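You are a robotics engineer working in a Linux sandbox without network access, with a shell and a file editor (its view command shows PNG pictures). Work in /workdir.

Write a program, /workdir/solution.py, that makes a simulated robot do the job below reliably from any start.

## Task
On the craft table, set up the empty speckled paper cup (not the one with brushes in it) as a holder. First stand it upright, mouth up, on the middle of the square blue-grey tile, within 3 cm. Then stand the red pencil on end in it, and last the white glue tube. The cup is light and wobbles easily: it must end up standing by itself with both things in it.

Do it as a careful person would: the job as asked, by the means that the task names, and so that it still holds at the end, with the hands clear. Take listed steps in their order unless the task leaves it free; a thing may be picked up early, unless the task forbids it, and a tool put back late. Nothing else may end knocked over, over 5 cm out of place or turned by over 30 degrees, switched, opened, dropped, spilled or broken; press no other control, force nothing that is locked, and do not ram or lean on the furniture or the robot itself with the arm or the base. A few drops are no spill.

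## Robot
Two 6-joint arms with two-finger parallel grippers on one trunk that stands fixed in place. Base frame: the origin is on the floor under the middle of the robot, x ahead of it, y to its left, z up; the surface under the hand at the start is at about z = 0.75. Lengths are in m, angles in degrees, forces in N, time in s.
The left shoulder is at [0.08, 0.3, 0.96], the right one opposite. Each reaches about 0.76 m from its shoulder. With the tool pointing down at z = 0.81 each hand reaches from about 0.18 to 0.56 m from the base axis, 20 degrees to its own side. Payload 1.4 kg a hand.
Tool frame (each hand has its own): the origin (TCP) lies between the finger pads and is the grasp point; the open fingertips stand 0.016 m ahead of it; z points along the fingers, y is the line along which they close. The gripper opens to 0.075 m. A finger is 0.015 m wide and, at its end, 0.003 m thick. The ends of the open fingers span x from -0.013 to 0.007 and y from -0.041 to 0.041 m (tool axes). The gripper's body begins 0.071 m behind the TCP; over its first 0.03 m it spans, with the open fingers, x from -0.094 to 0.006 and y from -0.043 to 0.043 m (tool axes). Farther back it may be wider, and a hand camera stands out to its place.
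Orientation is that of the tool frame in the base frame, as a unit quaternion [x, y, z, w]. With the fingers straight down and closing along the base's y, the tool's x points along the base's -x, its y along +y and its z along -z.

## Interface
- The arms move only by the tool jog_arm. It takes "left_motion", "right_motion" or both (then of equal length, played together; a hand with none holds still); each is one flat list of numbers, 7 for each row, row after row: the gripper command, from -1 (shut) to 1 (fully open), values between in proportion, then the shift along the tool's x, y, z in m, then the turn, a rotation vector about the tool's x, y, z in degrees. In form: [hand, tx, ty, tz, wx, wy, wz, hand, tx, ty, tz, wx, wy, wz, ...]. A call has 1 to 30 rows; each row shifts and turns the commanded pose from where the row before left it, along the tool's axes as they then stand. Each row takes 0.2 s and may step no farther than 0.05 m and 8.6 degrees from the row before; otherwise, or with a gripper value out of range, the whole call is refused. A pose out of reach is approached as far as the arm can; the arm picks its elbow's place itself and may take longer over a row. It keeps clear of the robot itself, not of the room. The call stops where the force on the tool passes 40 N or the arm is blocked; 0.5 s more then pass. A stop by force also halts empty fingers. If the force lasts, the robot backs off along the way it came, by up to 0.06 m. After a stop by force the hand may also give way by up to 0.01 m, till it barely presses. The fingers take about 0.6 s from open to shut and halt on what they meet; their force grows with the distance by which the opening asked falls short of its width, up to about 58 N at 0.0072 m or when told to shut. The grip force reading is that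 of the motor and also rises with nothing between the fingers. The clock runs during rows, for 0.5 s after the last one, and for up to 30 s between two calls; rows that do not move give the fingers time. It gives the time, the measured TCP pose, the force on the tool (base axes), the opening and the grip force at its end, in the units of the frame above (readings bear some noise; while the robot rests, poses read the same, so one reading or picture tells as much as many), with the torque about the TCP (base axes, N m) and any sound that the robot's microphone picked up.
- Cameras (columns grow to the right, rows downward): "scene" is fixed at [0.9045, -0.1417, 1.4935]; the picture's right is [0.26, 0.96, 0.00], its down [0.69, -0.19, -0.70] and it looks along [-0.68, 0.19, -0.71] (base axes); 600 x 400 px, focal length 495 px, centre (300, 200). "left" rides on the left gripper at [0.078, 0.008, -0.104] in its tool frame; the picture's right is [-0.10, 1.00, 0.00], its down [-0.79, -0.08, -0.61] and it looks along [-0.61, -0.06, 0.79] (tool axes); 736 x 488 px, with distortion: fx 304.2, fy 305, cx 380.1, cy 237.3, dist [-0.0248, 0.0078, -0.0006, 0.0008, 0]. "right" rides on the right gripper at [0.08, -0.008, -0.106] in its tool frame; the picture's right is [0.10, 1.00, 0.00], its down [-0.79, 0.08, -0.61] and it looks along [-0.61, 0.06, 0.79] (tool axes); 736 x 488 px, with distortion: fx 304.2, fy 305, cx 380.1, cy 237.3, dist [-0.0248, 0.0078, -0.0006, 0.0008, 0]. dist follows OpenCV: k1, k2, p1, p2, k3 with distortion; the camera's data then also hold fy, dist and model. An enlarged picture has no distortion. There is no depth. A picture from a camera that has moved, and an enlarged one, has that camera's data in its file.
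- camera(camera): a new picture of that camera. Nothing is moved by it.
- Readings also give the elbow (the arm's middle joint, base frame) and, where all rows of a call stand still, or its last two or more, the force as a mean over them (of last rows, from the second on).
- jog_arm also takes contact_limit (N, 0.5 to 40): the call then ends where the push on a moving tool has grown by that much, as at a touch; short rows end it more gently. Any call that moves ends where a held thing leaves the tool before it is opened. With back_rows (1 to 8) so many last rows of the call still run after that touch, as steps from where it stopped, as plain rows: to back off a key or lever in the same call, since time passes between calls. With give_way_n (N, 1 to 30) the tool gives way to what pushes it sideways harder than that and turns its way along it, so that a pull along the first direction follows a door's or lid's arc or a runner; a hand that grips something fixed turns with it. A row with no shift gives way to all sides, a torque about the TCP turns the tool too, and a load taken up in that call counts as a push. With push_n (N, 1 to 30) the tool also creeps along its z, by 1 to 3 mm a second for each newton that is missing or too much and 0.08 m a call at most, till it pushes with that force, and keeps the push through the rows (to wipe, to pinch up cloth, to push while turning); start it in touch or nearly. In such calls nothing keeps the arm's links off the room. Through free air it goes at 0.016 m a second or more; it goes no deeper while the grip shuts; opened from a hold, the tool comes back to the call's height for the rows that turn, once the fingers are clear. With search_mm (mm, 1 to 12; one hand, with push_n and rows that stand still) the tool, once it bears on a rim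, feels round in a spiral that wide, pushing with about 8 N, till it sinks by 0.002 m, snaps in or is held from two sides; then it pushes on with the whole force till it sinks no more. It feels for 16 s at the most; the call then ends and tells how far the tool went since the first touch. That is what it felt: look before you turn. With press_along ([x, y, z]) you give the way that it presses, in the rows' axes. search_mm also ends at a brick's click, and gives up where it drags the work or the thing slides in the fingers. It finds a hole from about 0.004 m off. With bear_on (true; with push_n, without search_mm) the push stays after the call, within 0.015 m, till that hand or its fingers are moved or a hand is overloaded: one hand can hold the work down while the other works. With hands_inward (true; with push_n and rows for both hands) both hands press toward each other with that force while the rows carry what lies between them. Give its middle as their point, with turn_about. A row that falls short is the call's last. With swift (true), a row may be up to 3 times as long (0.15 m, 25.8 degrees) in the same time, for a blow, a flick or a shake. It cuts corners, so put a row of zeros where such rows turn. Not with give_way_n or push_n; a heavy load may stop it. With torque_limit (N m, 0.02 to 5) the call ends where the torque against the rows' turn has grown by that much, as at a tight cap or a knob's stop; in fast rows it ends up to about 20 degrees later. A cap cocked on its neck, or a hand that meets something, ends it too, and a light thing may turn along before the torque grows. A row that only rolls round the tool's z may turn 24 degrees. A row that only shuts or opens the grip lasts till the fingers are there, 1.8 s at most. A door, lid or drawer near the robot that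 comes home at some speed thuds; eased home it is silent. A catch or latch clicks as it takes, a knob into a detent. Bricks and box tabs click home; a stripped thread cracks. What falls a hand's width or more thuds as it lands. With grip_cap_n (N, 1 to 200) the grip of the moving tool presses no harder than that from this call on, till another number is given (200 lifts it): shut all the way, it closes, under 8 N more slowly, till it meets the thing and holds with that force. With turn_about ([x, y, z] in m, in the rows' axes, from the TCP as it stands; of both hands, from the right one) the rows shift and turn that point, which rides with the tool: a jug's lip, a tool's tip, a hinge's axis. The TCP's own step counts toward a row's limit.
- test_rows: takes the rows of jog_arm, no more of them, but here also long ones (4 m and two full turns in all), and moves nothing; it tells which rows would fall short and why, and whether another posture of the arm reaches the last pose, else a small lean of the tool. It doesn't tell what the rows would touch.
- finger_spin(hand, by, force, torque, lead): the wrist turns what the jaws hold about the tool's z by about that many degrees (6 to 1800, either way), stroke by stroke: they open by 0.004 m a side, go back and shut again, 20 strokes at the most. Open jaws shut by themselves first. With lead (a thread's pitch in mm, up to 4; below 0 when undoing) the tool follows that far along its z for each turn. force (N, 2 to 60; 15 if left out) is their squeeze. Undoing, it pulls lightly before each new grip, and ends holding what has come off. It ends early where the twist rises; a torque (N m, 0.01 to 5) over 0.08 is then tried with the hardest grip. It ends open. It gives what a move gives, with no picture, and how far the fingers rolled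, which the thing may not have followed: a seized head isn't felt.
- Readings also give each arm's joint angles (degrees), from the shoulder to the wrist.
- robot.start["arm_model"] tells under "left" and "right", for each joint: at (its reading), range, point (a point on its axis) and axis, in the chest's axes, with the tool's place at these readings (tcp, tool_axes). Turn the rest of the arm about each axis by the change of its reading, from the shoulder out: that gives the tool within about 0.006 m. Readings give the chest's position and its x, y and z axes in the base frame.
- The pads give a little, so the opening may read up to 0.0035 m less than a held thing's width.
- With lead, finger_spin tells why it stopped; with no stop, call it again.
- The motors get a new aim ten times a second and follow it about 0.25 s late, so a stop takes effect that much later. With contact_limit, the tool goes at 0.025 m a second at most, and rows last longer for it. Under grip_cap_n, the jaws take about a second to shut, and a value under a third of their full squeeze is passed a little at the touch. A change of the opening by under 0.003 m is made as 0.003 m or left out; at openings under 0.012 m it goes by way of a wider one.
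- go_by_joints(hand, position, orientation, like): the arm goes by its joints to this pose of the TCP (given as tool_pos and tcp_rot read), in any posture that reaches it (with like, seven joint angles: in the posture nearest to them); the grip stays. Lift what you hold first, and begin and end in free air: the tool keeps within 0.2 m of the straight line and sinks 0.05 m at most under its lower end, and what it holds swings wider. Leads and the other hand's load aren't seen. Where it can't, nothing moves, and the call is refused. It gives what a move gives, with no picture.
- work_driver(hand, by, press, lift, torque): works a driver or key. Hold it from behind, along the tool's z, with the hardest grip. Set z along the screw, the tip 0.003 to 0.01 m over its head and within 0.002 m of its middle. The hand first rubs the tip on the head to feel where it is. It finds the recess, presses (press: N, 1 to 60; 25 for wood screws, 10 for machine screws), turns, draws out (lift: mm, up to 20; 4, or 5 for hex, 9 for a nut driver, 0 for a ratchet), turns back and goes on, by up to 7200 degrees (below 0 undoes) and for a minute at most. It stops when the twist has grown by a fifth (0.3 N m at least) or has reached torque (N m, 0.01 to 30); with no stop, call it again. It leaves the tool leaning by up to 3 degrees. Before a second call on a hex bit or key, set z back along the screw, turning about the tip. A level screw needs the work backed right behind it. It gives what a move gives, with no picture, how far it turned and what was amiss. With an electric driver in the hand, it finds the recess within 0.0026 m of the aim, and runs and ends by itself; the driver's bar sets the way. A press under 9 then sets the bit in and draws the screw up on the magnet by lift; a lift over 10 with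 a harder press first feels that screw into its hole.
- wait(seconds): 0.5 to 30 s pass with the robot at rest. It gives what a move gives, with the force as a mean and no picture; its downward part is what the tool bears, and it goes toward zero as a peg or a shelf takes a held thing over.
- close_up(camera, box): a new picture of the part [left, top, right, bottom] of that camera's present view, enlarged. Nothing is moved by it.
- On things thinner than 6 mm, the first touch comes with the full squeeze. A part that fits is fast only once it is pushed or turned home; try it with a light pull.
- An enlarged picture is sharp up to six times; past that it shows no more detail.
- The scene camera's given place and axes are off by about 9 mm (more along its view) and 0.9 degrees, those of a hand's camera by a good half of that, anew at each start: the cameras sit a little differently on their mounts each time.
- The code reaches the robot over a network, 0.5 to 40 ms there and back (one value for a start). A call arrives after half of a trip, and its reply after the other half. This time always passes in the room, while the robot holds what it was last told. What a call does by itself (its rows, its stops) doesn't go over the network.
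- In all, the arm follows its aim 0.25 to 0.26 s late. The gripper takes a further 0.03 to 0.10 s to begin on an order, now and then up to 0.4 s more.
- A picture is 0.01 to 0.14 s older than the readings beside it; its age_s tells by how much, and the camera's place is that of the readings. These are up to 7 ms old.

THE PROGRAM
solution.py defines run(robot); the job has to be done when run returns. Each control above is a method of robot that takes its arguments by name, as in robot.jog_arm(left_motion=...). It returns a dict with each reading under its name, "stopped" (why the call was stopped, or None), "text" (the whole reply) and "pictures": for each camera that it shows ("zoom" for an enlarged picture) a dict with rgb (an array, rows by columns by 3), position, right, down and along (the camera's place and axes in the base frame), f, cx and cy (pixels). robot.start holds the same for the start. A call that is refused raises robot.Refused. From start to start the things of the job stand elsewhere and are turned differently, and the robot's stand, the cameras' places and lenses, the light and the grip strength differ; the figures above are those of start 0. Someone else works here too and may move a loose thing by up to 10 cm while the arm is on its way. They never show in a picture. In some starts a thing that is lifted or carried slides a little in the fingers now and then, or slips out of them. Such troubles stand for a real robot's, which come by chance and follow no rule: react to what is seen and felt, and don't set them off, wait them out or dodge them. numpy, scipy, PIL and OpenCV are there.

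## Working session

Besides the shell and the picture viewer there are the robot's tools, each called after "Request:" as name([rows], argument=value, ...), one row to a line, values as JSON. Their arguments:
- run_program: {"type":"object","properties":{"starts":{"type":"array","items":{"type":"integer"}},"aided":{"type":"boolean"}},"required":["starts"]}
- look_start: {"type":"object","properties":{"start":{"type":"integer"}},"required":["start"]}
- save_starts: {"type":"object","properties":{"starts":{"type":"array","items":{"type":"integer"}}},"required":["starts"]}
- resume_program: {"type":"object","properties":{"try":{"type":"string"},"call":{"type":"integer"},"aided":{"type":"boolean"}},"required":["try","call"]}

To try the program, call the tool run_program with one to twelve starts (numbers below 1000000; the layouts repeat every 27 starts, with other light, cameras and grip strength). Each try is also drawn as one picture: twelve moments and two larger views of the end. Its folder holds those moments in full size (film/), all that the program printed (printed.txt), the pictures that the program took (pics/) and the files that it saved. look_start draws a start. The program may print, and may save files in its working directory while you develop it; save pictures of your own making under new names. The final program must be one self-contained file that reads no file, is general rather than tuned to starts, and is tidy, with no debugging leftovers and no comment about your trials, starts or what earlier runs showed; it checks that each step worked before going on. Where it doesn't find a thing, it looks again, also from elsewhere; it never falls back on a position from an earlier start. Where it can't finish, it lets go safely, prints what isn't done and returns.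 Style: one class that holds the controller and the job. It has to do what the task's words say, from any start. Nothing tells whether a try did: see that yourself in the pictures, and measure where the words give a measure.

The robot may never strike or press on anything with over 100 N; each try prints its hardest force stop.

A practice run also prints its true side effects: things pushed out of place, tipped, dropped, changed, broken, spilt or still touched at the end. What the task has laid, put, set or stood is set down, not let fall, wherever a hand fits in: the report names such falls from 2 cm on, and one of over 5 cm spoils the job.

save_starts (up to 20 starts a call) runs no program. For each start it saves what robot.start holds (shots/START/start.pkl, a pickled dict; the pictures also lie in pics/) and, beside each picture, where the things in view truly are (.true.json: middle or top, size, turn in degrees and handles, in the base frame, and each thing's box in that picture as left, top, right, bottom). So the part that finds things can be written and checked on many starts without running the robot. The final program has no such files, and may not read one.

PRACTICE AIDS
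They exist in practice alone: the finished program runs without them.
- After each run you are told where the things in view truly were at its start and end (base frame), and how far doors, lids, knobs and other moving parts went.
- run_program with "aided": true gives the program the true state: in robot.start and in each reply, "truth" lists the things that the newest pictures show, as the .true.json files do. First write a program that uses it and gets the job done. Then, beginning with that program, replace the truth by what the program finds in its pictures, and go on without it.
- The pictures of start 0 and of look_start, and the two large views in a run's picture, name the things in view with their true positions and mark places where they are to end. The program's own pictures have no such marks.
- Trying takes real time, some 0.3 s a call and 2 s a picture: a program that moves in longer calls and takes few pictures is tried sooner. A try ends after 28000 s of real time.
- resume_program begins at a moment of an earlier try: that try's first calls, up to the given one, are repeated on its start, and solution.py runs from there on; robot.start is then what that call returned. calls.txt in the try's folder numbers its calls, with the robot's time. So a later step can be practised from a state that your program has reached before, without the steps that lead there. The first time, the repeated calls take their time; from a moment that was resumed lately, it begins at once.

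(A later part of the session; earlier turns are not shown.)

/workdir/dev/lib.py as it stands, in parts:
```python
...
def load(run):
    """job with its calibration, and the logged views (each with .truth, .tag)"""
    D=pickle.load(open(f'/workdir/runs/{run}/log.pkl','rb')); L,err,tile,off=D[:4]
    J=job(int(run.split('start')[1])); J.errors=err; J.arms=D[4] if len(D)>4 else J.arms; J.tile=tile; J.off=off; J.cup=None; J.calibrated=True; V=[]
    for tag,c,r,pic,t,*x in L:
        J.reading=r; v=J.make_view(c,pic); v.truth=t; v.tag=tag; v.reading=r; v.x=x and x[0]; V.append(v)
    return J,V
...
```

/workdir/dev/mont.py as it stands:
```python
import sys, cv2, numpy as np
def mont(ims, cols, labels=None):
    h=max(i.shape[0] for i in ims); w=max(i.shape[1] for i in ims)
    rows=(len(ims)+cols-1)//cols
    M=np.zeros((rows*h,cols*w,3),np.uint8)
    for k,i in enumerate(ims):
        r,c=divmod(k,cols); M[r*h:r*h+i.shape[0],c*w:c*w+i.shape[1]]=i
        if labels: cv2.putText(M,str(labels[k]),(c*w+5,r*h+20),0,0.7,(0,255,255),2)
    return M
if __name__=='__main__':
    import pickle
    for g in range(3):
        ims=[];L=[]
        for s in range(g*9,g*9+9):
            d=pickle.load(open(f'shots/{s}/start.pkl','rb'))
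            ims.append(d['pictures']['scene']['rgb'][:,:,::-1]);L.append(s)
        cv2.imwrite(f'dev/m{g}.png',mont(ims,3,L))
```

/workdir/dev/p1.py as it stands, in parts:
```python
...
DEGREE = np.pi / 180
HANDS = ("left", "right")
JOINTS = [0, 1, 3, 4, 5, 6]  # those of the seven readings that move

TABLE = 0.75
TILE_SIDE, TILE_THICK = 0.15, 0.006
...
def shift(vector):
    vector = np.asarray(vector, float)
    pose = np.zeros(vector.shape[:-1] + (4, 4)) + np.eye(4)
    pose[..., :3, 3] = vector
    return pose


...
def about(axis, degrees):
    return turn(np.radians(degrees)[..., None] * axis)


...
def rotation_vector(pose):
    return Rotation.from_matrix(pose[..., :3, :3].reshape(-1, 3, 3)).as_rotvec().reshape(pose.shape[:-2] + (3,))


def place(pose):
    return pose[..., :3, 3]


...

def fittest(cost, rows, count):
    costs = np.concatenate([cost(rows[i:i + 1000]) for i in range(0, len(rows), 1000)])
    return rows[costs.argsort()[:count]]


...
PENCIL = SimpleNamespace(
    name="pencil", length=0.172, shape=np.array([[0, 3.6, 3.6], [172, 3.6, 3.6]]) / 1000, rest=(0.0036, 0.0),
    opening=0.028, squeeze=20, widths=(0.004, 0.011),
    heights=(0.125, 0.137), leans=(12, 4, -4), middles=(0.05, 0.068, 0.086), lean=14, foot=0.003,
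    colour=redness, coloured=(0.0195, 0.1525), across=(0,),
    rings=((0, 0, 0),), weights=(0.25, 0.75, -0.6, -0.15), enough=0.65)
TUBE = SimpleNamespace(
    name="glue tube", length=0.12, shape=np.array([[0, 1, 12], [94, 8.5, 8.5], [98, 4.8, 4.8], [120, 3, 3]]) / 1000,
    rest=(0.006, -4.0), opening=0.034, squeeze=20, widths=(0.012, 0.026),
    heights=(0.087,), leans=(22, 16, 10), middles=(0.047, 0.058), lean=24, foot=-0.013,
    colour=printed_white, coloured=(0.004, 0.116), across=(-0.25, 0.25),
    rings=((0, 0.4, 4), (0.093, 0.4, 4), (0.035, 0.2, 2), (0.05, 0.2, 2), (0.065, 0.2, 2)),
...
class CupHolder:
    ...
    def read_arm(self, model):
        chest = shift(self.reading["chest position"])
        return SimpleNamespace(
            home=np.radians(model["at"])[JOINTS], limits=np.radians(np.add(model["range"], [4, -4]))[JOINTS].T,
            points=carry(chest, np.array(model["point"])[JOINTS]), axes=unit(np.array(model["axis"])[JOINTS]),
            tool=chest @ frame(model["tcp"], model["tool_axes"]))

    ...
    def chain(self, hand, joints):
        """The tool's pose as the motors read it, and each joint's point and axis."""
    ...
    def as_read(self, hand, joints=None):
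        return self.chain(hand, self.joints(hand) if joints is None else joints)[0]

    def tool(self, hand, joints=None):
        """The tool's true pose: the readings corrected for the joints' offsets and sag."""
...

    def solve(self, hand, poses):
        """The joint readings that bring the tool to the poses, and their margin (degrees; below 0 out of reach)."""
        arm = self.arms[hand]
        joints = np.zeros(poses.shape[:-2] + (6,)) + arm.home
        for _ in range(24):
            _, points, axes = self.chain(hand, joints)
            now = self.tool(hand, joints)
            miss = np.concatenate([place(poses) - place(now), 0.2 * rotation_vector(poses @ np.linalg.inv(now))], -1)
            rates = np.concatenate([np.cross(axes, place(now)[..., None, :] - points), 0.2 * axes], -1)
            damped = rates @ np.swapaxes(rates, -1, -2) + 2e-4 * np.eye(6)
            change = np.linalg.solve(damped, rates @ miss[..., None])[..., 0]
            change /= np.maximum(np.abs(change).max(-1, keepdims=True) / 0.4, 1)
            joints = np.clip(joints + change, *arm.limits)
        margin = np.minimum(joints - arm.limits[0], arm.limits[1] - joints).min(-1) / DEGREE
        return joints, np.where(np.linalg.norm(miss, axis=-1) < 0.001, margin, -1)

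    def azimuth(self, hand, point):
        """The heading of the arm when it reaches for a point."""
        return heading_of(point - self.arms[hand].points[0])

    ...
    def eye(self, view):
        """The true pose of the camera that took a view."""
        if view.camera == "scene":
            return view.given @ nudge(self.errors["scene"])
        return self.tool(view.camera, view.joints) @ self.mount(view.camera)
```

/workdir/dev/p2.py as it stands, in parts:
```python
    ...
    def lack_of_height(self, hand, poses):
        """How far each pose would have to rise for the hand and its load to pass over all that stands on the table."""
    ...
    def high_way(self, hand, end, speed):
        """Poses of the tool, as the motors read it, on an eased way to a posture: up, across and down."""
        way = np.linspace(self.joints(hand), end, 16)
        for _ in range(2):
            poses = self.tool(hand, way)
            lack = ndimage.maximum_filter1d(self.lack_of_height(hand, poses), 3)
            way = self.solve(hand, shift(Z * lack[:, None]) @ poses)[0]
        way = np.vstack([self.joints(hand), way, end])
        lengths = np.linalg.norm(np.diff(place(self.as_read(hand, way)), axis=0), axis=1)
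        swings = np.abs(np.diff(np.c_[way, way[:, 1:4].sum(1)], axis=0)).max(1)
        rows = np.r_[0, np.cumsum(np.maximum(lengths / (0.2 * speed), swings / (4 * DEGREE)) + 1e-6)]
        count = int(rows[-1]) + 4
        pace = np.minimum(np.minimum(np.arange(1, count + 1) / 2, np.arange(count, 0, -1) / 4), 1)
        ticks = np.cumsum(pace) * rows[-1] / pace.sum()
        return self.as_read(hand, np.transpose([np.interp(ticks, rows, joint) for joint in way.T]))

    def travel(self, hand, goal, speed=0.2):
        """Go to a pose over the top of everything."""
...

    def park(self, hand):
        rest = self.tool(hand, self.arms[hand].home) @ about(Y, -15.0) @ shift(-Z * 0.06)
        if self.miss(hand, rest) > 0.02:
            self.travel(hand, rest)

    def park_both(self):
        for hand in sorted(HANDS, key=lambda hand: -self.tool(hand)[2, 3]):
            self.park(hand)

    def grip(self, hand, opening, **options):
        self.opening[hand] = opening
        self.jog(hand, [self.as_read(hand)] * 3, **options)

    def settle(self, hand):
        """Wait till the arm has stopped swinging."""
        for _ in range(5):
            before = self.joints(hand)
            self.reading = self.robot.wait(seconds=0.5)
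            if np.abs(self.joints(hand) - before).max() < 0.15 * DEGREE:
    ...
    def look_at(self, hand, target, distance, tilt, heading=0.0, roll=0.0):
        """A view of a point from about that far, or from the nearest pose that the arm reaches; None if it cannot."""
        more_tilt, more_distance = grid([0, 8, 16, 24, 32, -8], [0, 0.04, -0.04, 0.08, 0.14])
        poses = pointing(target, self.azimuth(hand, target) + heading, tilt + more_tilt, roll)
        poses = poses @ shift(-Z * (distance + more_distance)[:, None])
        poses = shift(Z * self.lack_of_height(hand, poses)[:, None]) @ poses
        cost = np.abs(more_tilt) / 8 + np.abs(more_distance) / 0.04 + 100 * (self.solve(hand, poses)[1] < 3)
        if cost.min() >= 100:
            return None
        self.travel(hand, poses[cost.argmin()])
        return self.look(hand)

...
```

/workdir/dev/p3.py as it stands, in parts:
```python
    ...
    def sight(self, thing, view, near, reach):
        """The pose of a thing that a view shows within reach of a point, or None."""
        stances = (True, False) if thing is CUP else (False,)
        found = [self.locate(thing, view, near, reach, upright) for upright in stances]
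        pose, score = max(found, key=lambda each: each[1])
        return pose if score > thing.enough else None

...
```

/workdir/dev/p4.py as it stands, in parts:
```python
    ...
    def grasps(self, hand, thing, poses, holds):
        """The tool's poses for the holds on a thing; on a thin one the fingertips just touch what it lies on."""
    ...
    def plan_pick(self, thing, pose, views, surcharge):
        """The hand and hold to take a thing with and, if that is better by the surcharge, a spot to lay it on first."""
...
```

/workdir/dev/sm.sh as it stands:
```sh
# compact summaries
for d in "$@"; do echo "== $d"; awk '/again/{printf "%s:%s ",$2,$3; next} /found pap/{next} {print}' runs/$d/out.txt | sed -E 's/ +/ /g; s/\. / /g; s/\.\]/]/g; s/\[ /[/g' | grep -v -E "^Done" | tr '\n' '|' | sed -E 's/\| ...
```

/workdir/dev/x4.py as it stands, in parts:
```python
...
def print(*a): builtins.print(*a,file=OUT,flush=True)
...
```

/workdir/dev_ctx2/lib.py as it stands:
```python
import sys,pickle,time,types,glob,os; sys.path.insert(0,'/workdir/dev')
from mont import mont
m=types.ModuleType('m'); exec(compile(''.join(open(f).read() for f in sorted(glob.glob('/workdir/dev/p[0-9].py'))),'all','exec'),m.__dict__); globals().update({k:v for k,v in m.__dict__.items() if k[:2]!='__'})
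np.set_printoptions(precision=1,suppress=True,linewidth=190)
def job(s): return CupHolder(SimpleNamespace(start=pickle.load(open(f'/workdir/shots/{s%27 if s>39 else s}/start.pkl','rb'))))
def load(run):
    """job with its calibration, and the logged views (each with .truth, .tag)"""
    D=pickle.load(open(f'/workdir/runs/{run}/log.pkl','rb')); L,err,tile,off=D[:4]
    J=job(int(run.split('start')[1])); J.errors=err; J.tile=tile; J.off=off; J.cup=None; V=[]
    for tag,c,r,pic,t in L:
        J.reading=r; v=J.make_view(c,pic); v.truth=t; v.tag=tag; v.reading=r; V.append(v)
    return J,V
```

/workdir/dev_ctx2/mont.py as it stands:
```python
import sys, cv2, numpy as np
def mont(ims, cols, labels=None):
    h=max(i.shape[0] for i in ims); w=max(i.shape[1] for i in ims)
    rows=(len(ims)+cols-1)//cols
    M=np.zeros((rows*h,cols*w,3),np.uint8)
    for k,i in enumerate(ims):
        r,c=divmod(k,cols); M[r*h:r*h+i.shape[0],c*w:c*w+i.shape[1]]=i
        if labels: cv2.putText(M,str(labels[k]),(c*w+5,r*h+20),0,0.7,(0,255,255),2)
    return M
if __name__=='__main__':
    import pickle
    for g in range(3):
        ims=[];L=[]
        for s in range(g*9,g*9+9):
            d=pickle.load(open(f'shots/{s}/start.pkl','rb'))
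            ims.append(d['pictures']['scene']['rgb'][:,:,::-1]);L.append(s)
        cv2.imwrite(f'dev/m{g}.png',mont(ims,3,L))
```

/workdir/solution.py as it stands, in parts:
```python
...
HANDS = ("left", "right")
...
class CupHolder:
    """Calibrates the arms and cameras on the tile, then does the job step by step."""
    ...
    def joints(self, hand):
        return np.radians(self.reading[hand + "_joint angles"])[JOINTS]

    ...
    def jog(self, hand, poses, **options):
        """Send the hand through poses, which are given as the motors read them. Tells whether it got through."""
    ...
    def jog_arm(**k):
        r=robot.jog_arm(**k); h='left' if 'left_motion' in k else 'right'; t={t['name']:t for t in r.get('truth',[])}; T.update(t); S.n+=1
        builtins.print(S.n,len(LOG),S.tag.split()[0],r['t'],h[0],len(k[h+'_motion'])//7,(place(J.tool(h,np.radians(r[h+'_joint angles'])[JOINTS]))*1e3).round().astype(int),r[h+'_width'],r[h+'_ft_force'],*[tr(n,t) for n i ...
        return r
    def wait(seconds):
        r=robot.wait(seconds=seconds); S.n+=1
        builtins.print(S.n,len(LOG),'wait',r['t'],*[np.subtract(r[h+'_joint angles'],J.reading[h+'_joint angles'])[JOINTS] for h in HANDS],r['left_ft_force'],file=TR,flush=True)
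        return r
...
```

```bash
cd /workdir/dev; cat > t31.py <<'EOF'
from lib import *
J,V=load('017_start127'); v=V[-1]; J.reading=v.reading; J.cup=v.x['cup']; J.inside={'pencil':(PENCIL,v.x['inside']['pencil'])}
p=J.sight(TUBE,v,place(v.eye),.35); plan=J.plan_pick(TUBE,p,V[-2:],18); print(plan.cost,plan.hand)
h='right'; J.opening[h]=.034
goal=shift(Z*.045)@J.grasps(h,TUBE,plan.pose,plan.hold); end,mg=J.solve(h,goal); print(place(goal)*1e3,end/DEGREE,mg)
W=J.high_way(h,end,.2); q,mg=J.solve(h,W@np.linalg.inv(J.as_read(h))@J.tool(h))
for i,(w,a,b) in enumerate(zip(W,q,mg)): print(i+1,place(w)*1e3,a/DEGREE,round(b,1))
EOF
python t31.py; ls ../runs/017_start127/film; sed -n 222,226p ../runs/017_start127/calls.txt; ls ../runs/017_start127/pics | tail -3
```

```text
7.192981610137796 right
[ 467.  -154.9  811.1] [20.  62.9 49.9 72.8 88.9  4.1] 11.194833910494708
1 [ 418.2 -163.1  943.8] [15.8 18.5 91.4 56.6 89.4 47.9] 27.4
2 [ 425.  -160.7  935.4] [16.3 22.4 87.8 57.9 89.8 44.3] 26.1
3 [ 431.4 -158.3  926.3] [16.8 26.3 84.2 59.2 90.2 40.8] 24.8
4 [ 437.5 -156.1  916.5] [17.3 30.1 80.6 60.4 90.6 37.2] 23.6
5 [ 442.5 -154.3  910.2] [17.7 33.5 76.9 62.1 90.9 34. ] 21.9
6 [ 446.3 -152.9  909.4] [18.  36.  73.2 64.5 91.1 31.5] 19.5
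7 [ 449.6 -151.7  909.3] [18.4 38.3 69.5 66.9 91.4 29. ] 17.1
8 [ 452.5 -150.6  909.3] [18.7 40.7 65.7 69.2 91.6 26.7] 14.8
9 [ 455.2 -149.7  909.2] [19.  42.9 62.1 71.6 91.8 24.4] 12.4
10 [ 457.6 -148.8  909.1] [19.3 45.2 58.4 73.9 92.  22.1] 10.1
11 [ 459.7 -148.   908.9] [19.6 47.3 54.8 76.2 92.2 19.9] 7.8
12 [ 461.5 -147.4  908.7] [19.9 49.5 51.3 78.5 92.3 17.8] 5.5
13 [ 463.8 -146.6  908.4] [20.1 51.5 47.8 80.5 92.5 15.8] 3.5
14 [ 469.3 -144.6  907.9] [20.4 53.5 44.1 81.7 92.6 14. ] 2.3
15 [ 480.2 -140.8  907.2] [20.6 55.5 40.2 81.8 92.8 12.5] 2.2
16 [ 490.8 -137.   907.5] [20.7 57.3 36.2 81.9 93.  11.4] 2.1
17 [ 501.2 -133.4  909.4] [20.8 59.  32.1 82.1 93.1 10.7] 1.9
18 [ 511.2 -129.8  911.4] [20.8 60.8 27.8 82.3 93.2 10. ] 1.7
19 [ 520.6 -126.4  913.6] [20.9 62.7 23.3 82.7 93.3  9.4] 1.3
20 [ 529.6 -123.2  915.9] [21.  65.1 17.8 83.6 93.4  8.7] 0.4
21 [ 534.  -121.2  903.1] [21.4 67.2 16.7 82.5 93.6  5.7] 1.5
22 [ 529.2 -122.9  891. ] [21.4 66.3 21.4 80.7 93.6  5.7] 3.3
23 [ 523.6 -124.9  878.9] [21.4 65.7 25.7 79.1 93.5  5.7] 4.9
24 [ 517.3 -127.2  867. ] [21.4 65.3 29.7 77.6 93.5  5.7] 6.4
25 [ 510.1 -129.8  855.2] [21.4 64.8 33.6 76.2 93.4  5.7] 7.8
26 [ 502.2 -132.6  843.6] [21.4 64.4 37.5 74.8 93.3  5.7] 9.2
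27 [ 493.5 -135.8  832.3] [21.4 64.  41.3 73.4 93.3  5.7] 10.6
28 [ 484.1 -139.2  821.3] [21.4 63.6 45.2 72.  93.2  5.7] 12.0
29 [ 476.5 -141.9  813.3] [21.4 63.4 48.  71.  93.2  5.7] 13.0
30 [ 471.2 -143.8  808.1] [21.5 63.2 49.9 70.3 93.1  5.7] 13.7
31 [ 468.5 -144.8  805.5] [21.5 63.1 50.9 69.9 93.1  5.7] 14.1
00_0s.png
01_24s.png
02_48s.png
03_75s.png
04_101s.png
05_140s.png
06_179s.png
07_223s.png
08_276s.png
09_328s.png
10_403s.png
11_484s.png
222 450.5 s wait
223 450.6 s camera
224 456.7 s jog_arm
225 457.7 s jog_arm
226 458.8 s jog_arm
252_right.png
258_right.json
258_right.png
```

```bash
cd /workdir/dev; cat > t32.py <<'EOF'
import pickle,glob,numpy as np
for f in sorted(glob.glob('/workdir/runs/01[3-7]_*/log.pkl')):
    L=pickle.load(open(f,'rb'))[0]
    e=sorted((r[c+'_joint angles'][3],tag) for tag,c,r,*_ in L if c!='scene')
    print(f.split('/')[-2][4:],e[0],end='; ')
EOF
python t32.py; cd ..; cp solution.py /tmp/keep.py; cat dev/p[0-9].py > solution.py; cat >> solution.py <<'EOF'

def run(robot):
    J=CupHolder(robot); r=robot.wait(seconds=0.5); print(r['right_joint angles'],r['right_tool_pos'],r['right_ft_force'],r['right_elbow'])
    J.reading=r; h='right'
    q=J.joints(h); t=q.copy(); t[1:4]=np.radians([30,80,60]); p=J.as_read(h,t)
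    like=np.degrees(np.insert(t,2,0)).tolist()
    try:
        r=robot.go_by_joints(hand=h,position=place(p).tolist(),orientation=Rotation.from_matrix(p[:3,:3]).as_quat().tolist(),like=like)
        print(like,r['text'][:900])
    except robot.Refused as e: print('refused',e)
EOF
```

```text
start1 (53.5, 'find paper cup'); start2 (54.3, 'find paper cup'); start25 (29.1, 'find paper cup'); start6 (52.3, 'find paper cup'); start7 (50.0, 'pre paper cup'); start0 (40.2, 'find paper cup'); start16 (38.4, 'pre pencil'); start22 (22.3, 'find pencil'); start24 (46.8, 'find paper cup'); start5 (40.5, 'pre pencil'); start9 (26.1, 'pre pencil'); start57 (44.3, 'find pencil'); start58 (52.9, 'stock'); start62 (45.8, 'find pencil'); start67 (39.0, 'pre pencil'); start71 (54.8, 'find paper cup'); start80 (40.7, 'pre pencil'); start118 (30.9, 'pre pencil'); start119 (40.8, 'find pencil'); start120 (37.0, 'pre pencil'); start122 (26.6, 'find paper cup'); start123 (26.2, 'find paper cup'); start126 (38.9, 'find paper cup'); start127 (28.6, 'find paper cup'); start128 (28.8, 'find paper cup'); start129 (24.6, 'find paper cup'); start131 (34.2, 'find paper cup'); 
```

Request:
resume_program(try="017_start127", call=225, aided=true)

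```text
start 127: the program ran to its end; ended at 460 s after 2 calls; force stops 2, the hardest at 40 N; side effects: none; picture: runs/018_start127/film.png
truly, at the start (base frame, m): paper cup middle [0.652, 0.018, 0.806], turned -90.0 degrees; work tile top [0.47, 0.0, 0.756], turned -90.0 degrees; pencil middle [0.559, 0.249, 0.754], turned -89.0 degrees; glue tube middle [0.491, -0.147, 0.756], turned -86.0 degrees; unpainted bear middle [0.401, 0.33, 0.754], turned -110.0 degrees; unpainted bear middle [0.421, 0.26, 0.754], turned -75.0 degrees; mobile phone middle [0.427, -0.349, 0.755], turned -83.0 degrees; unpainted heart middle [0.484, 0.3, 0.754], turned -80.0 degrees; clay cat charm middle [0.51, -0.29, 0.757], turned -90.0 degrees; yellow swivel ring middle [0.505, -0.267, 0.752], turned to -0.0 degrees (shut -100.0, open 100.0); unpainted heart middle [0.499, 0.366, 0.754], turned -125.0 degrees; bear key charm middle [0.496, -0.217, 0.754], turned -90.0 degrees; acrylic clay roller middle [0.46, 0.443, 0.762], turned -87.0 degrees; star key clasp middle [0.45, -0.499, 0.752], turned -90.0 degrees; glue cap middle [0.542, -0.144, 0.759], turned -86.0 degrees; pink clasp gate middle [0.443, -0.508, 0.752], turned to -0.0 degrees (shut 0.0, open 28.0)
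truly, at the end (base frame, m): paper cup middle [0.473, -0.004, 0.812], turned -96.0 degrees; work tile top [0.47, 0.0, 0.756], turned -90.0 degrees; pencil middle [0.494, -0.021, 0.845], turned -34.0 degrees; glue tube middle [0.435, -0.162, 0.756], turned -75.0 degrees; glue cap middle [0.484, -0.149, 0.759], turned -75.0 degrees; unpainted bear middle [0.401, 0.33, 0.754], turned -110.0 degrees; unpainted bear middle [0.421, 0.26, 0.754], turned -75.0 degrees; clay star bead middle [0.512, -0.166, 0.754], turned -91.0 degrees; bear key charm middle [0.496, -0.217, 0.754], turned -90.0 degrees; star key clasp middle [0.511, -0.102, 0.752], turned -90.0 degrees; blue clasp gate middle [0.505, -0.097, 0.752], turned to -0.0 degrees (shut 0.0, open 28.0); case snap tab middle [0.62, -0.202, 0.817], turned to -0.0 degrees (shut 0.0, open 25.0); blue swivel ring middle [0.517, -0.09, 0.752], turned to -0.0 degrees (shut 0.0, open 360.0); unpainted heart middle [0.484, 0.3, 0.754], turned -80.0 degrees; yellow swivel ring middle [0.505, -0.267, 0.752], turned to -0.0 degrees (shut -100.0, open 100.0); unpainted heart middle [0.499, 0.366, 0.754], turned -125.0 degrees
truly, parts that move: yellow swivel ring turns from -100 (shut) to 100 (open) degrees: -0 at the start, -0 to -0 on the way, -0 at the end; pink clasp gate turns from 0 (shut) to 28 (open) degrees: -0 at the start, -0 to -0 on the way, -0 at the end; blue clasp gate turns from 0 (shut) to 28 (open) degrees: -0 at the start, -0 to -0 on the way, -0 at the end; blue swivel ring turns from 0 (shut) to 360 (open) degrees: -0 at the start, -0 to -0 on the way, -0 at the end; pliers handle turns from 0 (shut) to 34 (open) degrees: -0 at the start, -0 to -0 on the way, -0 at the end; case snap tab turns from 0 (shut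) to 25 (open) degrees: -0 at the start, -0 to -0 on the way, -0 at the end; pink swivel ring turns from 0 (shut) to 360 (open) degrees: -0 at the start, -0 to -0 on the way, -0 at the end; box flap turns from 178 (shut) to 0 (open) degrees: -0 at the start, -0 to -0 on the way, -0 at the end
[19.5, 64.1, 0.0, 32.1, 63.7, 89.2, 4.7] [0.575, -0.1112, 0.8675] [12.3, 3.4, 0.2] [0.3032, -0.2139, 1.075]
[19.5, 29.999999999999996, 0.0, 80.0, 59.99999999999999, 89.2, 4.7] t: 460.0
left_tool_pos: [0.3783, 0.2996, 0.9362]
left_tcp_rot: [-0.005, 0.992, -0.01, 0.123]
left_ft_force: [0.4, 0.1, 0.2]
left_torque: [-0.02, 0.02, 0.01]
left_width: 0.0138
left_gripper_force: 0.1
left_joint angles: [-0.6, 7.3, 0.0, 106.0, 52.6, 88.7, 0.2]
left_elbow: [0.1139, 0.301, 1.2219]
right_tool_pos: [0.434, -0.1594, 0.9098]
right_tcp_rot: [-0.128, 0.989, 0.023, 0.067]
right_ft_force: [10.2, 3.9, -0.3]
right_torque: [-0.05, 0.11, -0.01]
right_width: 0.034
right_gripper_force: 0.1
right_joint angles: [19.7, 31.7, 0.0, 79.1, 61.1, 89.0, 5.0]
right_elbow: [0.2089, -0.2468, 1.1851]
chest position: [0.0001, -0.0, 0.96]
chest axes: [[1.0, -0.0001, 0.0], [0.0001, 1.0, 0.0], [0.0, 0.0, 1.0]]
stops so far: 2, the hardest at 40 N
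```

```bash
cd /workdir; cat dev/p[0-9].py > solution.py; cat >> solution.py <<'EOF'

def run(robot):
    J=CupHolder(robot)
    for h in HANDS:
        for e in (40,32,26,20,14,8):
            out=[]
            for t in ([0,55-e/2+10,e,70,90,0],[0,25,85,60,90,0]):
                t=np.radians(t); q=J.joints(h); n=int(np.abs(t-q).max()/DEGREE/4)+4
                pace = np.minimum(np.minimum(np.arange(1, n + 1) / 2, np.arange(n, 0, -1) / 4), 1); part=(np.cumsum(pace)/pace.sum())[:,None]
                ok=J.jog(h,J.as_read(h,q+part*(t-q))); out+=[ok,round(J.joints(h)[2]/DEGREE),round(np.linalg.norm(J.reading[h+'_ft_force']))]
            print(h,e,*out)
            if not ok:
                t=np.radians([0,25,85,60,90,0]); p=J.as_read(h,t)
                J.reading=robot.go_by_joints(hand=h,position=place(p).tolist(),orientation=Rotation.from_matrix(p[:3,:3]).as_quat().tolist(),like=np.degrees(np.insert(t,2,0)).tolist())
EOF
```

```text
(no output)
```

Request:
run_program(starts=[127], aided=true)

```text
start 127: the program ran to its end; ended at 101 s after 24 calls; force stops 3, the hardest at 40 N; side effects: none; picture: runs/019_start127/film.png
truly, at the start (base frame, m): paper cup middle [0.652, 0.018, 0.806], turned -90.0 degrees; work tile top [0.47, 0.0, 0.756], turned -90.0 degrees; pencil middle [0.559, 0.249, 0.754], turned -89.0 degrees; glue tube middle [0.491, -0.147, 0.756], turned -86.0 degrees; unpainted bear middle [0.401, 0.33, 0.754], turned -110.0 degrees; unpainted bear middle [0.421, 0.26, 0.754], turned -75.0 degrees; mobile phone middle [0.427, -0.349, 0.755], turned -83.0 degrees; unpainted heart middle [0.484, 0.3, 0.754], turned -80.0 degrees; clay cat charm middle [0.51, -0.29, 0.757], turned -90.0 degrees; yellow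 swivel ring middle [0.505, -0.267, 0.752], turned to -0.0 degrees (shut -100.0, open 100.0); unpainted heart middle [0.499, 0.366, 0.754], turned -125.0 degrees; bear key charm middle [0.496, -0.217, 0.754], turned -90.0 degrees; acrylic clay roller middle [0.46, 0.443, 0.762], turned -87.0 degrees; star key clasp middle [0.45, -0.499, 0.752], turned -90.0 degrees; glue cap middle [0.542, -0.144, 0.759], turned -86.0 degrees; pink clasp gate middle [0.443, -0.508, 0.752], turned to -0.0 degrees (shut 0.0, open 28.0)
truly, at the end (base frame, m): paper cup middle [0.652, 0.018, 0.806], turned -90.0 degrees; work tile top [0.47, 0.0, 0.756], turned -90.0 degrees; pencil middle [0.559, 0.249, 0.754], turned -89.0 degrees; glue tube middle [0.491, -0.147, 0.756], turned -86.0 degrees; unpainted heart middle [0.484, 0.3, 0.754], turned -80.0 degrees; unpainted bear middle [0.421, 0.26, 0.754], turned -75.0 degrees; unpainted bear middle [0.401, 0.33, 0.754], turned -110.0 degrees; unpainted heart middle [0.499, 0.366, 0.754], turned -125.0 degrees; clay cat charm middle [0.51, -0.29, 0.757], turned -90.0 degrees; yellow swivel ring middle [0.505, -0.267, 0.752], turned to -0.0 degrees (shut -100.0, open 100.0); mobile phone middle [0.427, -0.349, 0.755], turned -83.0 degrees; phone side button middle [0.462, -0.384, 0.755], slid to -0.0 (shut 0.0, open 0.001); bear key charm middle [0.496, -0.217, 0.754], turned -90.0 degrees; acrylic clay roller middle [0.46, 0.443, 0.762], turned -87.0 degrees; case snap tab middle [0.62, -0.202, 0.817], turned to -0.0 degrees (shut 0.0, open 25.0); clay star bead middle [0.512, -0.166, 0.754], turned -91.0 degrees
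truly, parts that move: yellow swivel ring turns from -100 (shut) to 100 (open) degrees: -0 at the start, -0 to -0 on the way, -0 at the end; pink clasp gate turns from 0 (shut) to 28 (open) degrees: -0 at the start, -0 to -0 on the way, -0 at the end; case snap tab turns from 0 (shut) to 25 (open) degrees: -0 at the start, -0 to -0 on the way, -0 at the end; pink swivel ring turns from 0 (shut) to 360 (open) degrees: -0 at the start, -0 to -0 on the way, -0 at the end; case lid turns from 0 (shut) to 136 (open) degrees: 136.2 at the start, 136.2 to 136.2 on the way, 136.2 at the end; phone side button slides from 0 (shut) to 1 (open) mm: -0 at the start, -0 to -0 on the way, -0 at the end
left 40 True 41 9 True 85 6
left 32 True 32 12 True 85 5
left 26 True 26 10 True 85 6
left 20 True 21 6 True 84 4
left 14 True 25 2 True 84 7
left 8 True 23 1 True 85 5
right 40 True 41 12 True 84 5
right 32 True 33 15 True 85 5
right 26 True 27 12 True 85 8
right 20 False 32 6 True 84 6
right 14 False 31 5 True 84 7
right 8 False 30 10 True 84 7
```

```bash
cd /workdir && cat dev/ed.py && python - <<'EOF'
import sys; sys.path.insert(0,'dev')
from ed import sub
import os; os.chdir('/workdir/dev')
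def sub(f,a,b):
    s=open(f).read(); assert s.count(a)==1,(s.count(a),a); open(f,'w').write(s.replace(a,b))
sub('p1.py','''JOINTS = [0, 1, 3, 4, 5, 6]  # those of the seven readings that move
''','''JOINTS = [0, 1, 3, 4, 5, 6]  # those of the seven readings that move
ELBOW, LEAST_BEND = 2, 28  # in a straighter arm the joints' friction reads as a great force
''')
sub('p1.py','''        chest = shift(self.reading["chest position"])
        return SimpleNamespace(
            home=np.radians(model["at"])[JOINTS], limits=np.radians(np.add(model["range"], [4, -4]))[JOINTS].T,
''','''        chest, limits = shift(self.reading["chest position"]), np.add(model["range"], [4, -4])[JOINTS]
        limits[ELBOW, 0] = LEAST_BEND
        return SimpleNamespace(
            home=np.radians(model["at"])[JOINTS], limits=np.radians(limits).T,
''')
s=open('p1.py').read(); a=s.index("    def solve(self"); b=s.index("    def azimuth")
s=s[:a]+'''    def solve(self, hand, poses, lever=0.2):
        """The joint readings that bring the tool to the poses, and their margin (degrees; below 0 out of reach).

        For a pose out of reach they are the nearest ones, a turn counting as much as it moves the end of the lever.
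        """
        least, most = self.arms[hand].limits
        joints = np.zeros(poses.shape[:-2] + (6,)) + self.arms[hand].home
        for _ in range(24):
            _, points, axes = self.chain(hand, joints)
            now = self.tool(hand, joints)
            miss = np.concatenate([place(poses) - place(now), lever * rotation_vector(poses @ np.linalg.inv(now))], -1)
            rates = np.concatenate([np.cross(axes, place(now)[..., None, :] - points), lever * axes], -1)
            change = damped_step(rates, miss)
            free = ~((joints <= least) & (change < 0) | (joints >= most) & (change > 0))
            joints = np.clip(joints + damped_step(rates * free[..., None], miss), least, most)
        margin = np.minimum(joints - least, most - joints).min(-1) / DEGREE
        return joints, np.where(np.linalg.norm(miss, axis=-1) < 0.001, margin, -1)

'''+s[b:]
open('p1.py','w').write(s)
sub('p1.py','''def fittest(''','''def damped_step(rates, miss):
    """The change of the joints, 0.4 radians at most, that best makes up for a miss."""
    change = np.linalg.solve(rates @ np.swapaxes(rates, -1, -2) + 2e-4 * np.eye(6), rates @ miss[..., None])[..., 0]
    return change / np.maximum(np.abs(change).max(-1, keepdims=True) / 0.4, 1)


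def fittest(''')
sub('p2.py','''        for _ in range(2):
            poses = self.tool(hand, way)
            lack = ndimage.maximum_filter1d(self.lack_of_height(hand, poses), 3)
            way = self.solve(hand, shift(Z * lack[:, None]) @ poses)[0]
''','''        for _ in range(2):
            poses = self.tool(hand, way)
            lack = ndimage.maximum_filter1d(self.lack_of_height(hand, poses), 3)
            way = self.solve(hand, shift(Z * lack[:, None]) @ poses, lever=0.04)[0]
''')
sub('p2.py','''        cost = np.abs(more_tilt) / 8 + np.abs(more_distance) / 0.04 + 100 * (self.solve(hand, poses)[1] < 3)
''','''        cost = np.abs(more_tilt) / 8 + np.abs(more_distance) / 0.04 + 100 * (self.solve(hand, poses)[1] < 3)
''')
sub('p2.py','''    def park(self, hand):
        rest = self.tool(hand, self.arms[hand].home) @ about(Y, -15.0) @ shift(-Z * 0.06)
        if self.miss(hand, rest) > 0.02:
            self.travel(hand, rest)
''','''    def park(self, hand):
        rest = self.tool(hand, self.arms[hand].home) @ about(Y, -15.0) @ shift(-Z * 0.06)
        if self.miss(hand, rest) > 0.02:
            try:
                self.travel(hand, rest)
            except RuntimeError:
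                self.draw_in(hand, rest)
                self.travel(hand, rest)

    def draw_in(self, hand, rest):
        """Fold an arm that is held up to its resting posture, by its joints and without swinging it round."""
        joints = self.joints(hand)
        joints[1:4] = self.solve(hand, rest)[0][1:4]
        pose, like = self.as_read(hand, joints), np.zeros(7)
        like[JOINTS] = joints / DEGREE
        self.reading = self.robot.go_by_joints(hand=hand, position=place(pose).tolist(), like=like.tolist(),
                                               orientation=Rotation.from_matrix(pose[:3, :3]).as_quat().tolist())
''')
EOF
cd dev; python t31.py | sed -n '1,2p;12,40p'; cat > t33.py <<'EOF'
from lib import *
o=types.ModuleType('o'); exec(compile(''.join(open(f).read() for f in sorted(glob.glob('/workdir/dev_ctx4/p[0-9].py'))),'old','exec'),o.__dict__)
J,V=load('017_start127'); O=o.CupHolder(SimpleNamespace(start=J.robot.start)); O.errors=J.errors; O.arms=J.arms
for h in HANDS: J.arms[h].limits[0,2]=28*DEGREE
r=np.random.default_rng(0); lo,hi=J.arms['right'].limits
q=r.uniform(np.maximum(lo,np.radians([-60,-40,0,-90,40,-120])),np.minimum(hi,np.radians([80,100,170,90,140,120])),(4000,6)); P=J.tool('right',q); k=(P[:,2,3]>.75)&(P[:,0,3]>.15); P=P[k]
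for K in (J,O):
    t=time.time(); m_=K.solve('right',P)[1]; print(len(P),(m_<0).sum(),time.time()-t)
EOF
python t33.py
```

```text
def sub(f,a,b,n=1):
    f='/workdir/dev/'+f; s=open(f).read(); assert s.count(a)>=1,(f,a); assert n==0 or s.count(a)==n,(f,a,s.count(a)); open(f,'w').write(s.replace(a,b))
7.192981610137796 right
[ 467.  -154.9  811.1] [20.  62.9 49.9 72.8 88.9  4.1] 11.194833910494708
10 [ 456.9 -149.1  909.1] [19.2 44.4 59.6 73.2 91.9 22.8] 10.8
11 [ 459.  -148.3  908.9] [19.5 46.6 56.1 75.4 92.1 20.7] 8.6
12 [ 460.9 -147.6  908.8] [19.8 48.6 52.7 77.6 92.3 18.6] 6.4
13 [ 462.5 -147.   908.6] [20.  50.7 49.3 79.7 92.4 16.6] 4.3
14 [ 463.9 -146.5  908.4] [20.3 52.6 46.  81.7 92.6 14.5] 2.3
15 [ 466.  -145.7  908.7] [20.8 52.8 45.3 81.4 92.9 11. ] 2.6
16 [ 467.5 -145.2  903.6] [21.3 53.8 44.8 81.  93.2  7.4] 3.0
17 [ 469.5 -144.5  880.7] [21.5 56.3 45.7 78.8 93.2  5.8] 5.2
18 [ 470.7 -144.   850.7] [21.5 59.  47.8 75.3 93.2  5.8] 8.7
19 [ 470.2 -144.2  828.1] [21.5 61.  49.3 72.6 93.2  5.8] 11.4
20 [ 469.2 -144.6  813. ] [21.5 62.4 50.4 70.8 93.1  5.7] 13.2
21 [ 468.5 -144.8  805.5] [21.5 63.1 50.9 69.9 93.1  5.7] 14.1
2384 137 0.49227023124694824
2384 135 0.41379666328430176
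```

```bash
cd /workdir; bash dev/sm.sh 017_start{118,119,120,122,123,126,128,129,131} | sed -E 's/\[[-0-9 ]+\] \[[-0-9 ]+\]//g' | cut -c1-250
```

```text
== 017_start118
cal 0.43 [0 0 0]| plan l 0.1 |pap:0.60 pap:0.60 took 0.0062 | low| 20 grip 0.53 [-0 1 -0 1 -1 -0 -1] 
25 found pen 0.91 [531 136 754] | plan l 5.2 |pen:0.94 pen:0.94 took 0.0062 | 30 grip 0.76 [-0 2 -1 -0 -0 0 -2] |pap:0.66 entry [2 -1 0 0 81 -1] 0.0 | 34 in pen 0.85 cup [5 -0 -0]
37 found glu 0.52 [445 -199 756] | plan r 11.6  [385 -219 756] 74.0|glu:0.67 glu:0.64 took 0.0202 | low
41 found glu 0.53 [385 -217 756] | plan r 1.7 |glu:0.60 glu:0.61 took 0.0162 | 46 grip 0.48 [-1 -1 3 -0 5 -1 1] |pap:0.57 entry [-15 -7 13 0 50 1] 3.4 | 50 in pen 0.84 glu 0.56 cup [5 -0 -0]| |
== 017_start119
cal 0.63 [0 0 0]| plan l 0.2 |pap:0.58 pap:0.57 took 0.0063 | low| 19 grip 0.60 [1 1 0 1 -1 -0 0] 
24 found pen 0.92 [555 190 754] | plan l 4.9  [555 190 754] -135.0|pen:0.92 pen:0.92 took 0.0063 | low
28 found pen 0.93 [558 192 754] | plan l 0.4 |pen:0.95 pen:0.95 took 0.006 | 33 grip 0.89 [0 0 -1 0 1 0 -0] |pap:0.73 entry [2 -2 0 -1 65 -1] 0.0 | 37 in pen 0.85 cup [8 -3 -0]
40 found glu 0.56 [443 -149 756] | plan r 13.2  [363 -209 756] 53.0|glu:0.70 glu:0.66 took 0.0204 | low
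44 found glu 0.59 [366 -208 756] | plan r 3.9 |glu:0.67 glu:0.67 took 0.0162 | 49 grip 0.48 [0 -3 -1 0 1 -1 2] |pap:0.51 entry [-15 -6 9 -1 46 1] 1.8 | 53 in pen 0.80 glu 0.61 cup [7 -3 -0]| |
== 017_start120
cal 0.73 [0 0 0]| plan l 0.3 |pap:0.52 pap:0.51 took 0.0063 | low| 19 grip 0.56 [-1 0 -0 1 -5 -0 -0] 
24 found pen 0.91 [457 183 754] | plan l 2.4 |pen:0.94 pen:0.93 took 0.0059 | 29 grip 0.80 [-0 1 2 -0 -3 2 0] |pap:0.67 entry [1 -2 -0 -1 70 0] 0.0 | 33 in pen 0.87 cup [6 -2 -0]
35 found glu 0.58 [443 -151 756] | plan r 15.1  [383 -151 756] 4.0|glu:0.65 glu:0.64 took 0.0199 | low
39 found glu 0.62 [387 -153 756] | plan r 8.4 |glu:0.71 glu:0.71 took 0.0163 
Trouble: the right arm did not get where it was sent (stopped in row 5 (right hand): the held thing left the tool; the commanded pose is now the measured one).| 46 in pen 0.86 glu 0.23 cup [5 -2 -0]
48 found glu 0.57 [431 -135 756] | plan r 18.5  [391 -175 756] 34.0|glu:0.65 glu:0.66 took 0.0201 | low
52 found glu 0.62 [394 -176 756] | plan r 8.5 |glu:0.73 glu:0.72 took 0.0163 | 57 grip 0.49 [-0 -1 0 -0 -1 1 2] |pap:0.34 entry [-15 -7 19 3 58 -1] 6.2 | 61 in pen 0.76 glu 0.67 cup [5 -3 -0]| |
== 017_start122
cal 0.58 [0 0 0]| plan l 0.4 |pap:0.35 pap:0.44 took 0.0052 | low| 18 grip 0.55 [0 -0 1 0 -1 -1 -3] 
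23 found pen 0.91 [380 218 754] | plan l 0.0 |pen:0.92 pen:0.92 took 0.0061 | 28 grip 0.84 [-0 3 5 -0 1 1 4] |pap:0.63 entry [2 -2 0 -0 66 1] 0.0 | 32 in pen 0.85 cup [5 -1 -0]
36 found glu 0.57 [441 -100 756] | plan r 16.4  [381 -120 756] 34.0|glu:0.66 glu:0.66 took 0.02 | low
40 found glu 0.59 [383 -123 756] | plan r 6.0 |glu:0.69 glu:0.71 took 0.0166 | 45 grip 0.48 [1 -1 -1 -1 -1 1 -0] |pap:0.48 entry [-14 -10 9 -4 51 -0] 1.7 | 49 in pen 0.74 glu 0.68 cup [4 -1 -0]| |
== 017_start123
cal 0.48 [0 0 0]| plan l 0.3 |pap:0.36 Trouble: the paper cup is no longer where it was.| plan l 0.2 
Trouble: the paper cup is no longer where it was.| plan l 0.2 |pap:0.34 pap:0.45 took 0.005 | low| 28 grip 0.55 [-1 -0 2 -0 -4 -0 -2] 
33 found pen 0.92 [545 149 754] | plan l 6.2  [565 209 754] 51.0|pen:0.90 pen:0.90 took 0.0059 | low
37 found pen 0.92 [567 212 754] | plan l 1.1 |pen:0.95 pen:0.95 took 0.0059 | 42 grip 0.77 [-0 -2 3 -1 -0 2 -0] |pap:0.66 entry [2 -2 0 0 64 0] 0.0 | 46 in pen 0.85 cup [0 -3 -0]
48 found glu 0.57 [493 -152 756] | plan r 14.6  [413 -212 756] 63.0|glu:0.69 glu:0.69 took 0.0202 | low
52 found glu 0.56 [413 -214 756] | plan r 4.3 |glu:0.67 glu:0.64 took 0.0164 | 57 grip 0.53 [-0 0 0 1 -0 -1 -0] |pap:0.57 entry [-17 -1 15 -18 52 1] 5.6 | 61 in pen 0.79 glu 0.66 cup [0 -3 -0]| |
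== 017_start126
cal 0.48 [0 0 0]| plan l 0.0 |pap:0.42 pap:0.46 took 0.0058 | low| 21 grip 0.60 [-1 2 1 0 -1 -1 -2] 
26 found pen 0.93 [523 239 754] | plan l 5.7  [403 219 754] -164.0|pen:0.92 pen:0.94 took 0.0058 | low
30 found pen 0.86 [408 224 754] | plan l 1.4 |pen:0.92 pen:0.91 took 0.0061 | 35 grip 0.92 [0 3 0 -0 -0 0 1] |pap:0.61 entry [2 -2 0 0 64 -0] 0.0 | 39 in pen 0.85 cup [3 -0 -0]
44 found glu 0.59 [392 -149 756] | plan r 15.0  [332 -129 756] -17.0|glu:0.67 glu:0.65 took 0.0201 | low
48 found glu 0.60 [333 -132 756] | plan r 7.4 |glu:0.68 glu:0.69 took 0.0163 | 53 grip 0.48 [-0 -0 1 0 -2 1 -1] |pap:0.42 entry [-15 -3 4 -17 44 1] 1.4 | 57 in pen 0.80 glu 0.68 cup [3 0 -0]| |
== 017_start128
cal 0.44 [0 0 0]| plan l 0.5 
Trouble: the paper cup is no longer where it was.| plan l 0.2 |pap:0.53 pap:0.49 took 0.0052 | low| 25 grip 0.59 [0 0 -0 0 -2 -0 -2] 
30 found pen 0.92 [473 216 754] | plan l 2.7 |pen:0.92 pen:0.91 took 0.0059 | 35 grip 0.75 [-0 1 1 -0 0 0 3] |pap:0.65 entry [2 -1 -0 -0 81 -1] 0.0 | 39 in pen 0.88 cup [9 2 -0]
41 found glu 0.55 [445 -100 756] | plan r 17.5  [385 -160 756] 63.0|glu:0.63 glu:0.61 took 0.0192 | low
Trouble: the right arm did not get where it was sent (stopped in row 14 (right hand): the held thing left the tool; the commanded pose is now the measured one).| 47 in pen 0.84 glu 0.21 cup [9 3 -0]
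49 found glu 0.59 [414 -124 756] | plan r 11.5 |glu:0.66 glu:0.72 took 0.0163 
Trouble: the right arm did not get where it was sent (stopped in row 6 (right hand): the held thing left the tool; the commanded pose is now the measured one).| 56 in pen 0.88 glu 0.22 cup [9 3 -0]
59 found glu 0.52 [478 -94 756] | plan r 14.3  [398 -154 756] 64.0|glu:0.57 glu:0.54 took 0.0185 | low
63 found glu 0.55 [393 -165 756] | plan r 5.5 |glu:0.62 glu:0.65 took 0.0163 | 68 grip 0.48 [-0 -2 -1 0 2 1 -7] |pap:0.52 entry [-10 -10 7 18 56 -0] 1.8 | 72 in pen 0.81 glu 0.57 cup [9 3 -0]| |
== 017_start129
cal 0.81 [0 0 0]| plan l 0.1 |pap:0.44 pap:0.56 took 0.0061 | low| 18 grip 0.64 [3 1 -2 2 -1 -1 2] 
23 found pen 0.92 [494 188 754] | plan l 2.7 |pen:0.93 pen:0.92 took 0.0061 | 28 grip 0.88 [0 2 1 -0 0 0 5] |pap:0.71 entry [2 -2 0 0 81 0] 0.0 | 32 in pen 0.85 cup [7 -1 -0]
34 found glu 0.57 [495 -149 756] | plan r 14.1  [435 -189 756] 74.0|glu:0.69 glu:0.70 took 0.0192 | low
38 found glu 0.57 [433 -192 756] | plan r 3.2 |glu:0.66 glu:0.67 took 0.0165 | 43 grip 0.46 [-0 -0 -1 -0 -1 -0 2] |pap:0.50 entry [-13 -8 12 9 51 1] 3.0 | 47 in pen 0.78 glu 0.65 cup [7 -1 -0]| |
== 017_start131
cal 0.72 [0 0 0]| plan l 0.2 |pap:0.54 pap:0.58 took 0.006 | low| 24 grip 0.58 [1 2 -1 0 -1 -0 -1] 
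29 found pen 0.92 [527 172 754] | plan l 5.7  [527 172 754] 53.0|pen:0.91 pen:0.91 took 0.0056 | low
33 found pen 0.93 [528 177 754] | plan l 0.7 |pen:0.95 pen:0.95 took 0.006 | 38 grip 0.81 [-0 -2 -1 -0 1 2 -3] |pap:0.63 entry [1 -3 0 0 65 0] 0.0 | 42 in pen 0.86 cup [4 -0 -0]
44 found glu 0.55 [443 -201 756] | plan r 15.3  [383 -241 756] 43.0|glu:0.65 glu:0.63 took 0.02 | low
48 found glu 0.61 [387 -241 756] | plan r 6.6 |glu:0.70 glu:0.72 took 0.0162 | 53 grip 0.50 [-0 -2 0 1 1 1 -1] |pap:0.48 entry [-18 -8 16 -11 50 -6] 7.5 | 57 in pen 0.75 glu 0.70 cup [4 -0 -0]| |
```

```bash
cd /workdir; for r in 120 128; do grep -B4 -A1 "left the tool" runs/017_start$r/trace.txt | cut -c1-120; echo; done; grep -h "thud\|sound" runs/01[3-7]*/trace.txt | cut -c1-200 | head; cat runs/017_start128/printed.txt | head; cat runs/017_start123/out.txt | head -14
```

```text
182 41 pre 352.0 r 5 [ 408 -151  775] 0.0163 [2.2, 1.7, -2.9]     
183 41 pre 353.3 r 4 [ 412 -150  797] 0.0163 [9.6, 3.9, -2.3]     
184 41 held 356.8 l 14 [ 319   88 1052] 0.0139 [0.1, 0.3, -0.4]     
185 41 wait 357.8 [0.1 0.  0.  0.  0.  0. ] [0. 0. 0. 0. 0. 0.] [1.9, -0.4, 1.2]
187 42 held 360.8 r 30 [ 468 -129  852] 0.0 [-0.1, -0.1, -0.7]    stopped in row 5 (right hand): the held thing left the
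188 42 held 362.1 r 3 [ 468 -129  852] 0.034 [-0.4, 0.5, -0.8]     

169 43 pre 348.8 r 5 [431 -97 772] 0.034 [-4.6, -2.2, 4.7]     
170 43 pre 350.9 r 3 [432 -94 772] 0.0192 [-1.7, 0.3, 3.7]     
171 43 pre 352.5 r 5 [425 -99 778] 0.0192 [0.7, 0.3, -3.0]     
172 43 pre 353.8 r 4 [434 -93 802] 0.0192 [2.5, 1.3, -1.9]     
173 43 held 357.1 r 20 [ 394 -147  803] 0.01 [1.9, 1.0, -1.1]    stopped in row 14 (right hand): the held thing left the
174 43 held 358.4 r 3 [ 393 -147  803] 0.0344 [0.0, 0.2, 0.6]     
--
207 51 pre 429.2 r 5 [ 431 -104  776] 0.0163 [4.3, 3.3, -3.0]     
208 51 pre 430.6 r 4 [ 439 -100  801] 0.0163 [3.6, 2.1, -1.7]     
209 51 held 433.6 l 12 [ 302  140 1054] 0.0137 [2.8, -0.6, 3.5]     
210 51 wait 434.6 [0. 0. 0. 0. 0. 0.] [0. 0. 0. 0. 0. 0.] [2.5, 0.1, 2.2]
212 52 held 437.7 r 30 [488 -70 883] 0.0 [1.2, 0.7, 0.5]    stopped in row 6 (right hand): the held thing left the tool;
213 52 held 439.4 r 3 [488 -70 883] 0.034 [2.0, 1.4, 0.6]     

cal 0.48 [0. 0. 0.]
13 found pap 0.67 [655  21 806]  
 plan l 0.3 [  0.  38. 108.] [ 77.  -7. -64.]
 again pap 0.36 [-13.   8.   0.]
Trouble: the paper cup is no longer where it was.
18 found pap 0.67 [654  21 806]  
 plan l 0.2 [  0.  38. 108.] [ 77.  -7. -64.]
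Trouble: the paper cup is no longer where it was.
22 found pap 0.66 [654  21 806]  
 plan l 0.2 [  0.  38. 108.] [ 77.  -7. -64.]
 again pap 0.34 [-14.   8.   0.]
 again pap 0.45 [-12.   5.   0.]
 took 0.005 
 low
```

```bash
cd /workdir; grep -n "held" runs/017_start129/trace.txt | tail -22 | head -8 | cut -c1-100; grep " pre " runs/017_start129/trace.txt | tail -2; cat dev/p[0-9].py > solution.py; cat >> solution.py <<'EOF'

def run(robot):
    J=CupHolder.__new__(CupHolder); r=robot.start; print(r['t'],r['right_width'],r['right_gripper_force'],r['right_tool_pos'])
    R=Rotation.from_quat(r['right_tcp_rot']).as_matrix(); up=R.T@Z
    def show(n,r): print(n,r['t'],r['right_width'],r['right_gripper_force'],r['right_tool_pos'],r['stopped'],[(t['centre'],t['tilt']) for t in r.get('truth',[]) if t['name']=='glue tube'])
    for i in range(3): show('up',robot.jog_arm(right_motion=[-1,*(up*0.003),0,0,0]*8))
    for i in range(3): show('shake',robot.jog_arm(right_motion=([-1,*(up*0.05),0,0,0]+[-1,*(-up*0.05),0,0,0])*8))
    for i in range(2): show('shake',robot.jog_arm(right_motion=([-1,0.04,0,0,0,8,0]+[-1,-0.04,0,0,0,-8,0])*8))
EOF
```

```text
93:121 28 held 237.2 r 1 [ 377 -301  943] 0.075 [1.9, 1.2, 1.3]     
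94:122 28 held 243.8 l 30 [436 252 918] 0.0141 [-5.5, -0.9, -1.0]     
95:123 28 held 245.9 l 8 [384 301 946] 0.0141 [2.8, -0.1, -1.2]     
122:158 36 held 315.1 r 23 [ 429 -196  800] 0.0192 [3.1, 2.0, -1.7]     
123:159 36 held 315.9 r 1 [ 428 -197  797] 0.0192 [3.2, 1.5, -1.2]     
124:160 36 held 318.0 r 8 [ 431 -197  776] 0.0192 [-0.1, -0.1, 1.5]     
125:161 36 held 319.2 r 3 [ 427 -199  769] 0.0192 [-6.3, -1.7, 4.1]     
126:162 36 held 320.5 r 3 [ 432 -199  770] 0.034 [-2.0, -1.2, 2.5]     
182 40 pre 355.6 r 5 [ 436 -162  773] 0.0165 [-0.2, 0.1, -2.4]     
183 40 pre 356.9 r 4 [ 443 -159  797] 0.0165 [1.4, -0.1, -3.5]     
```

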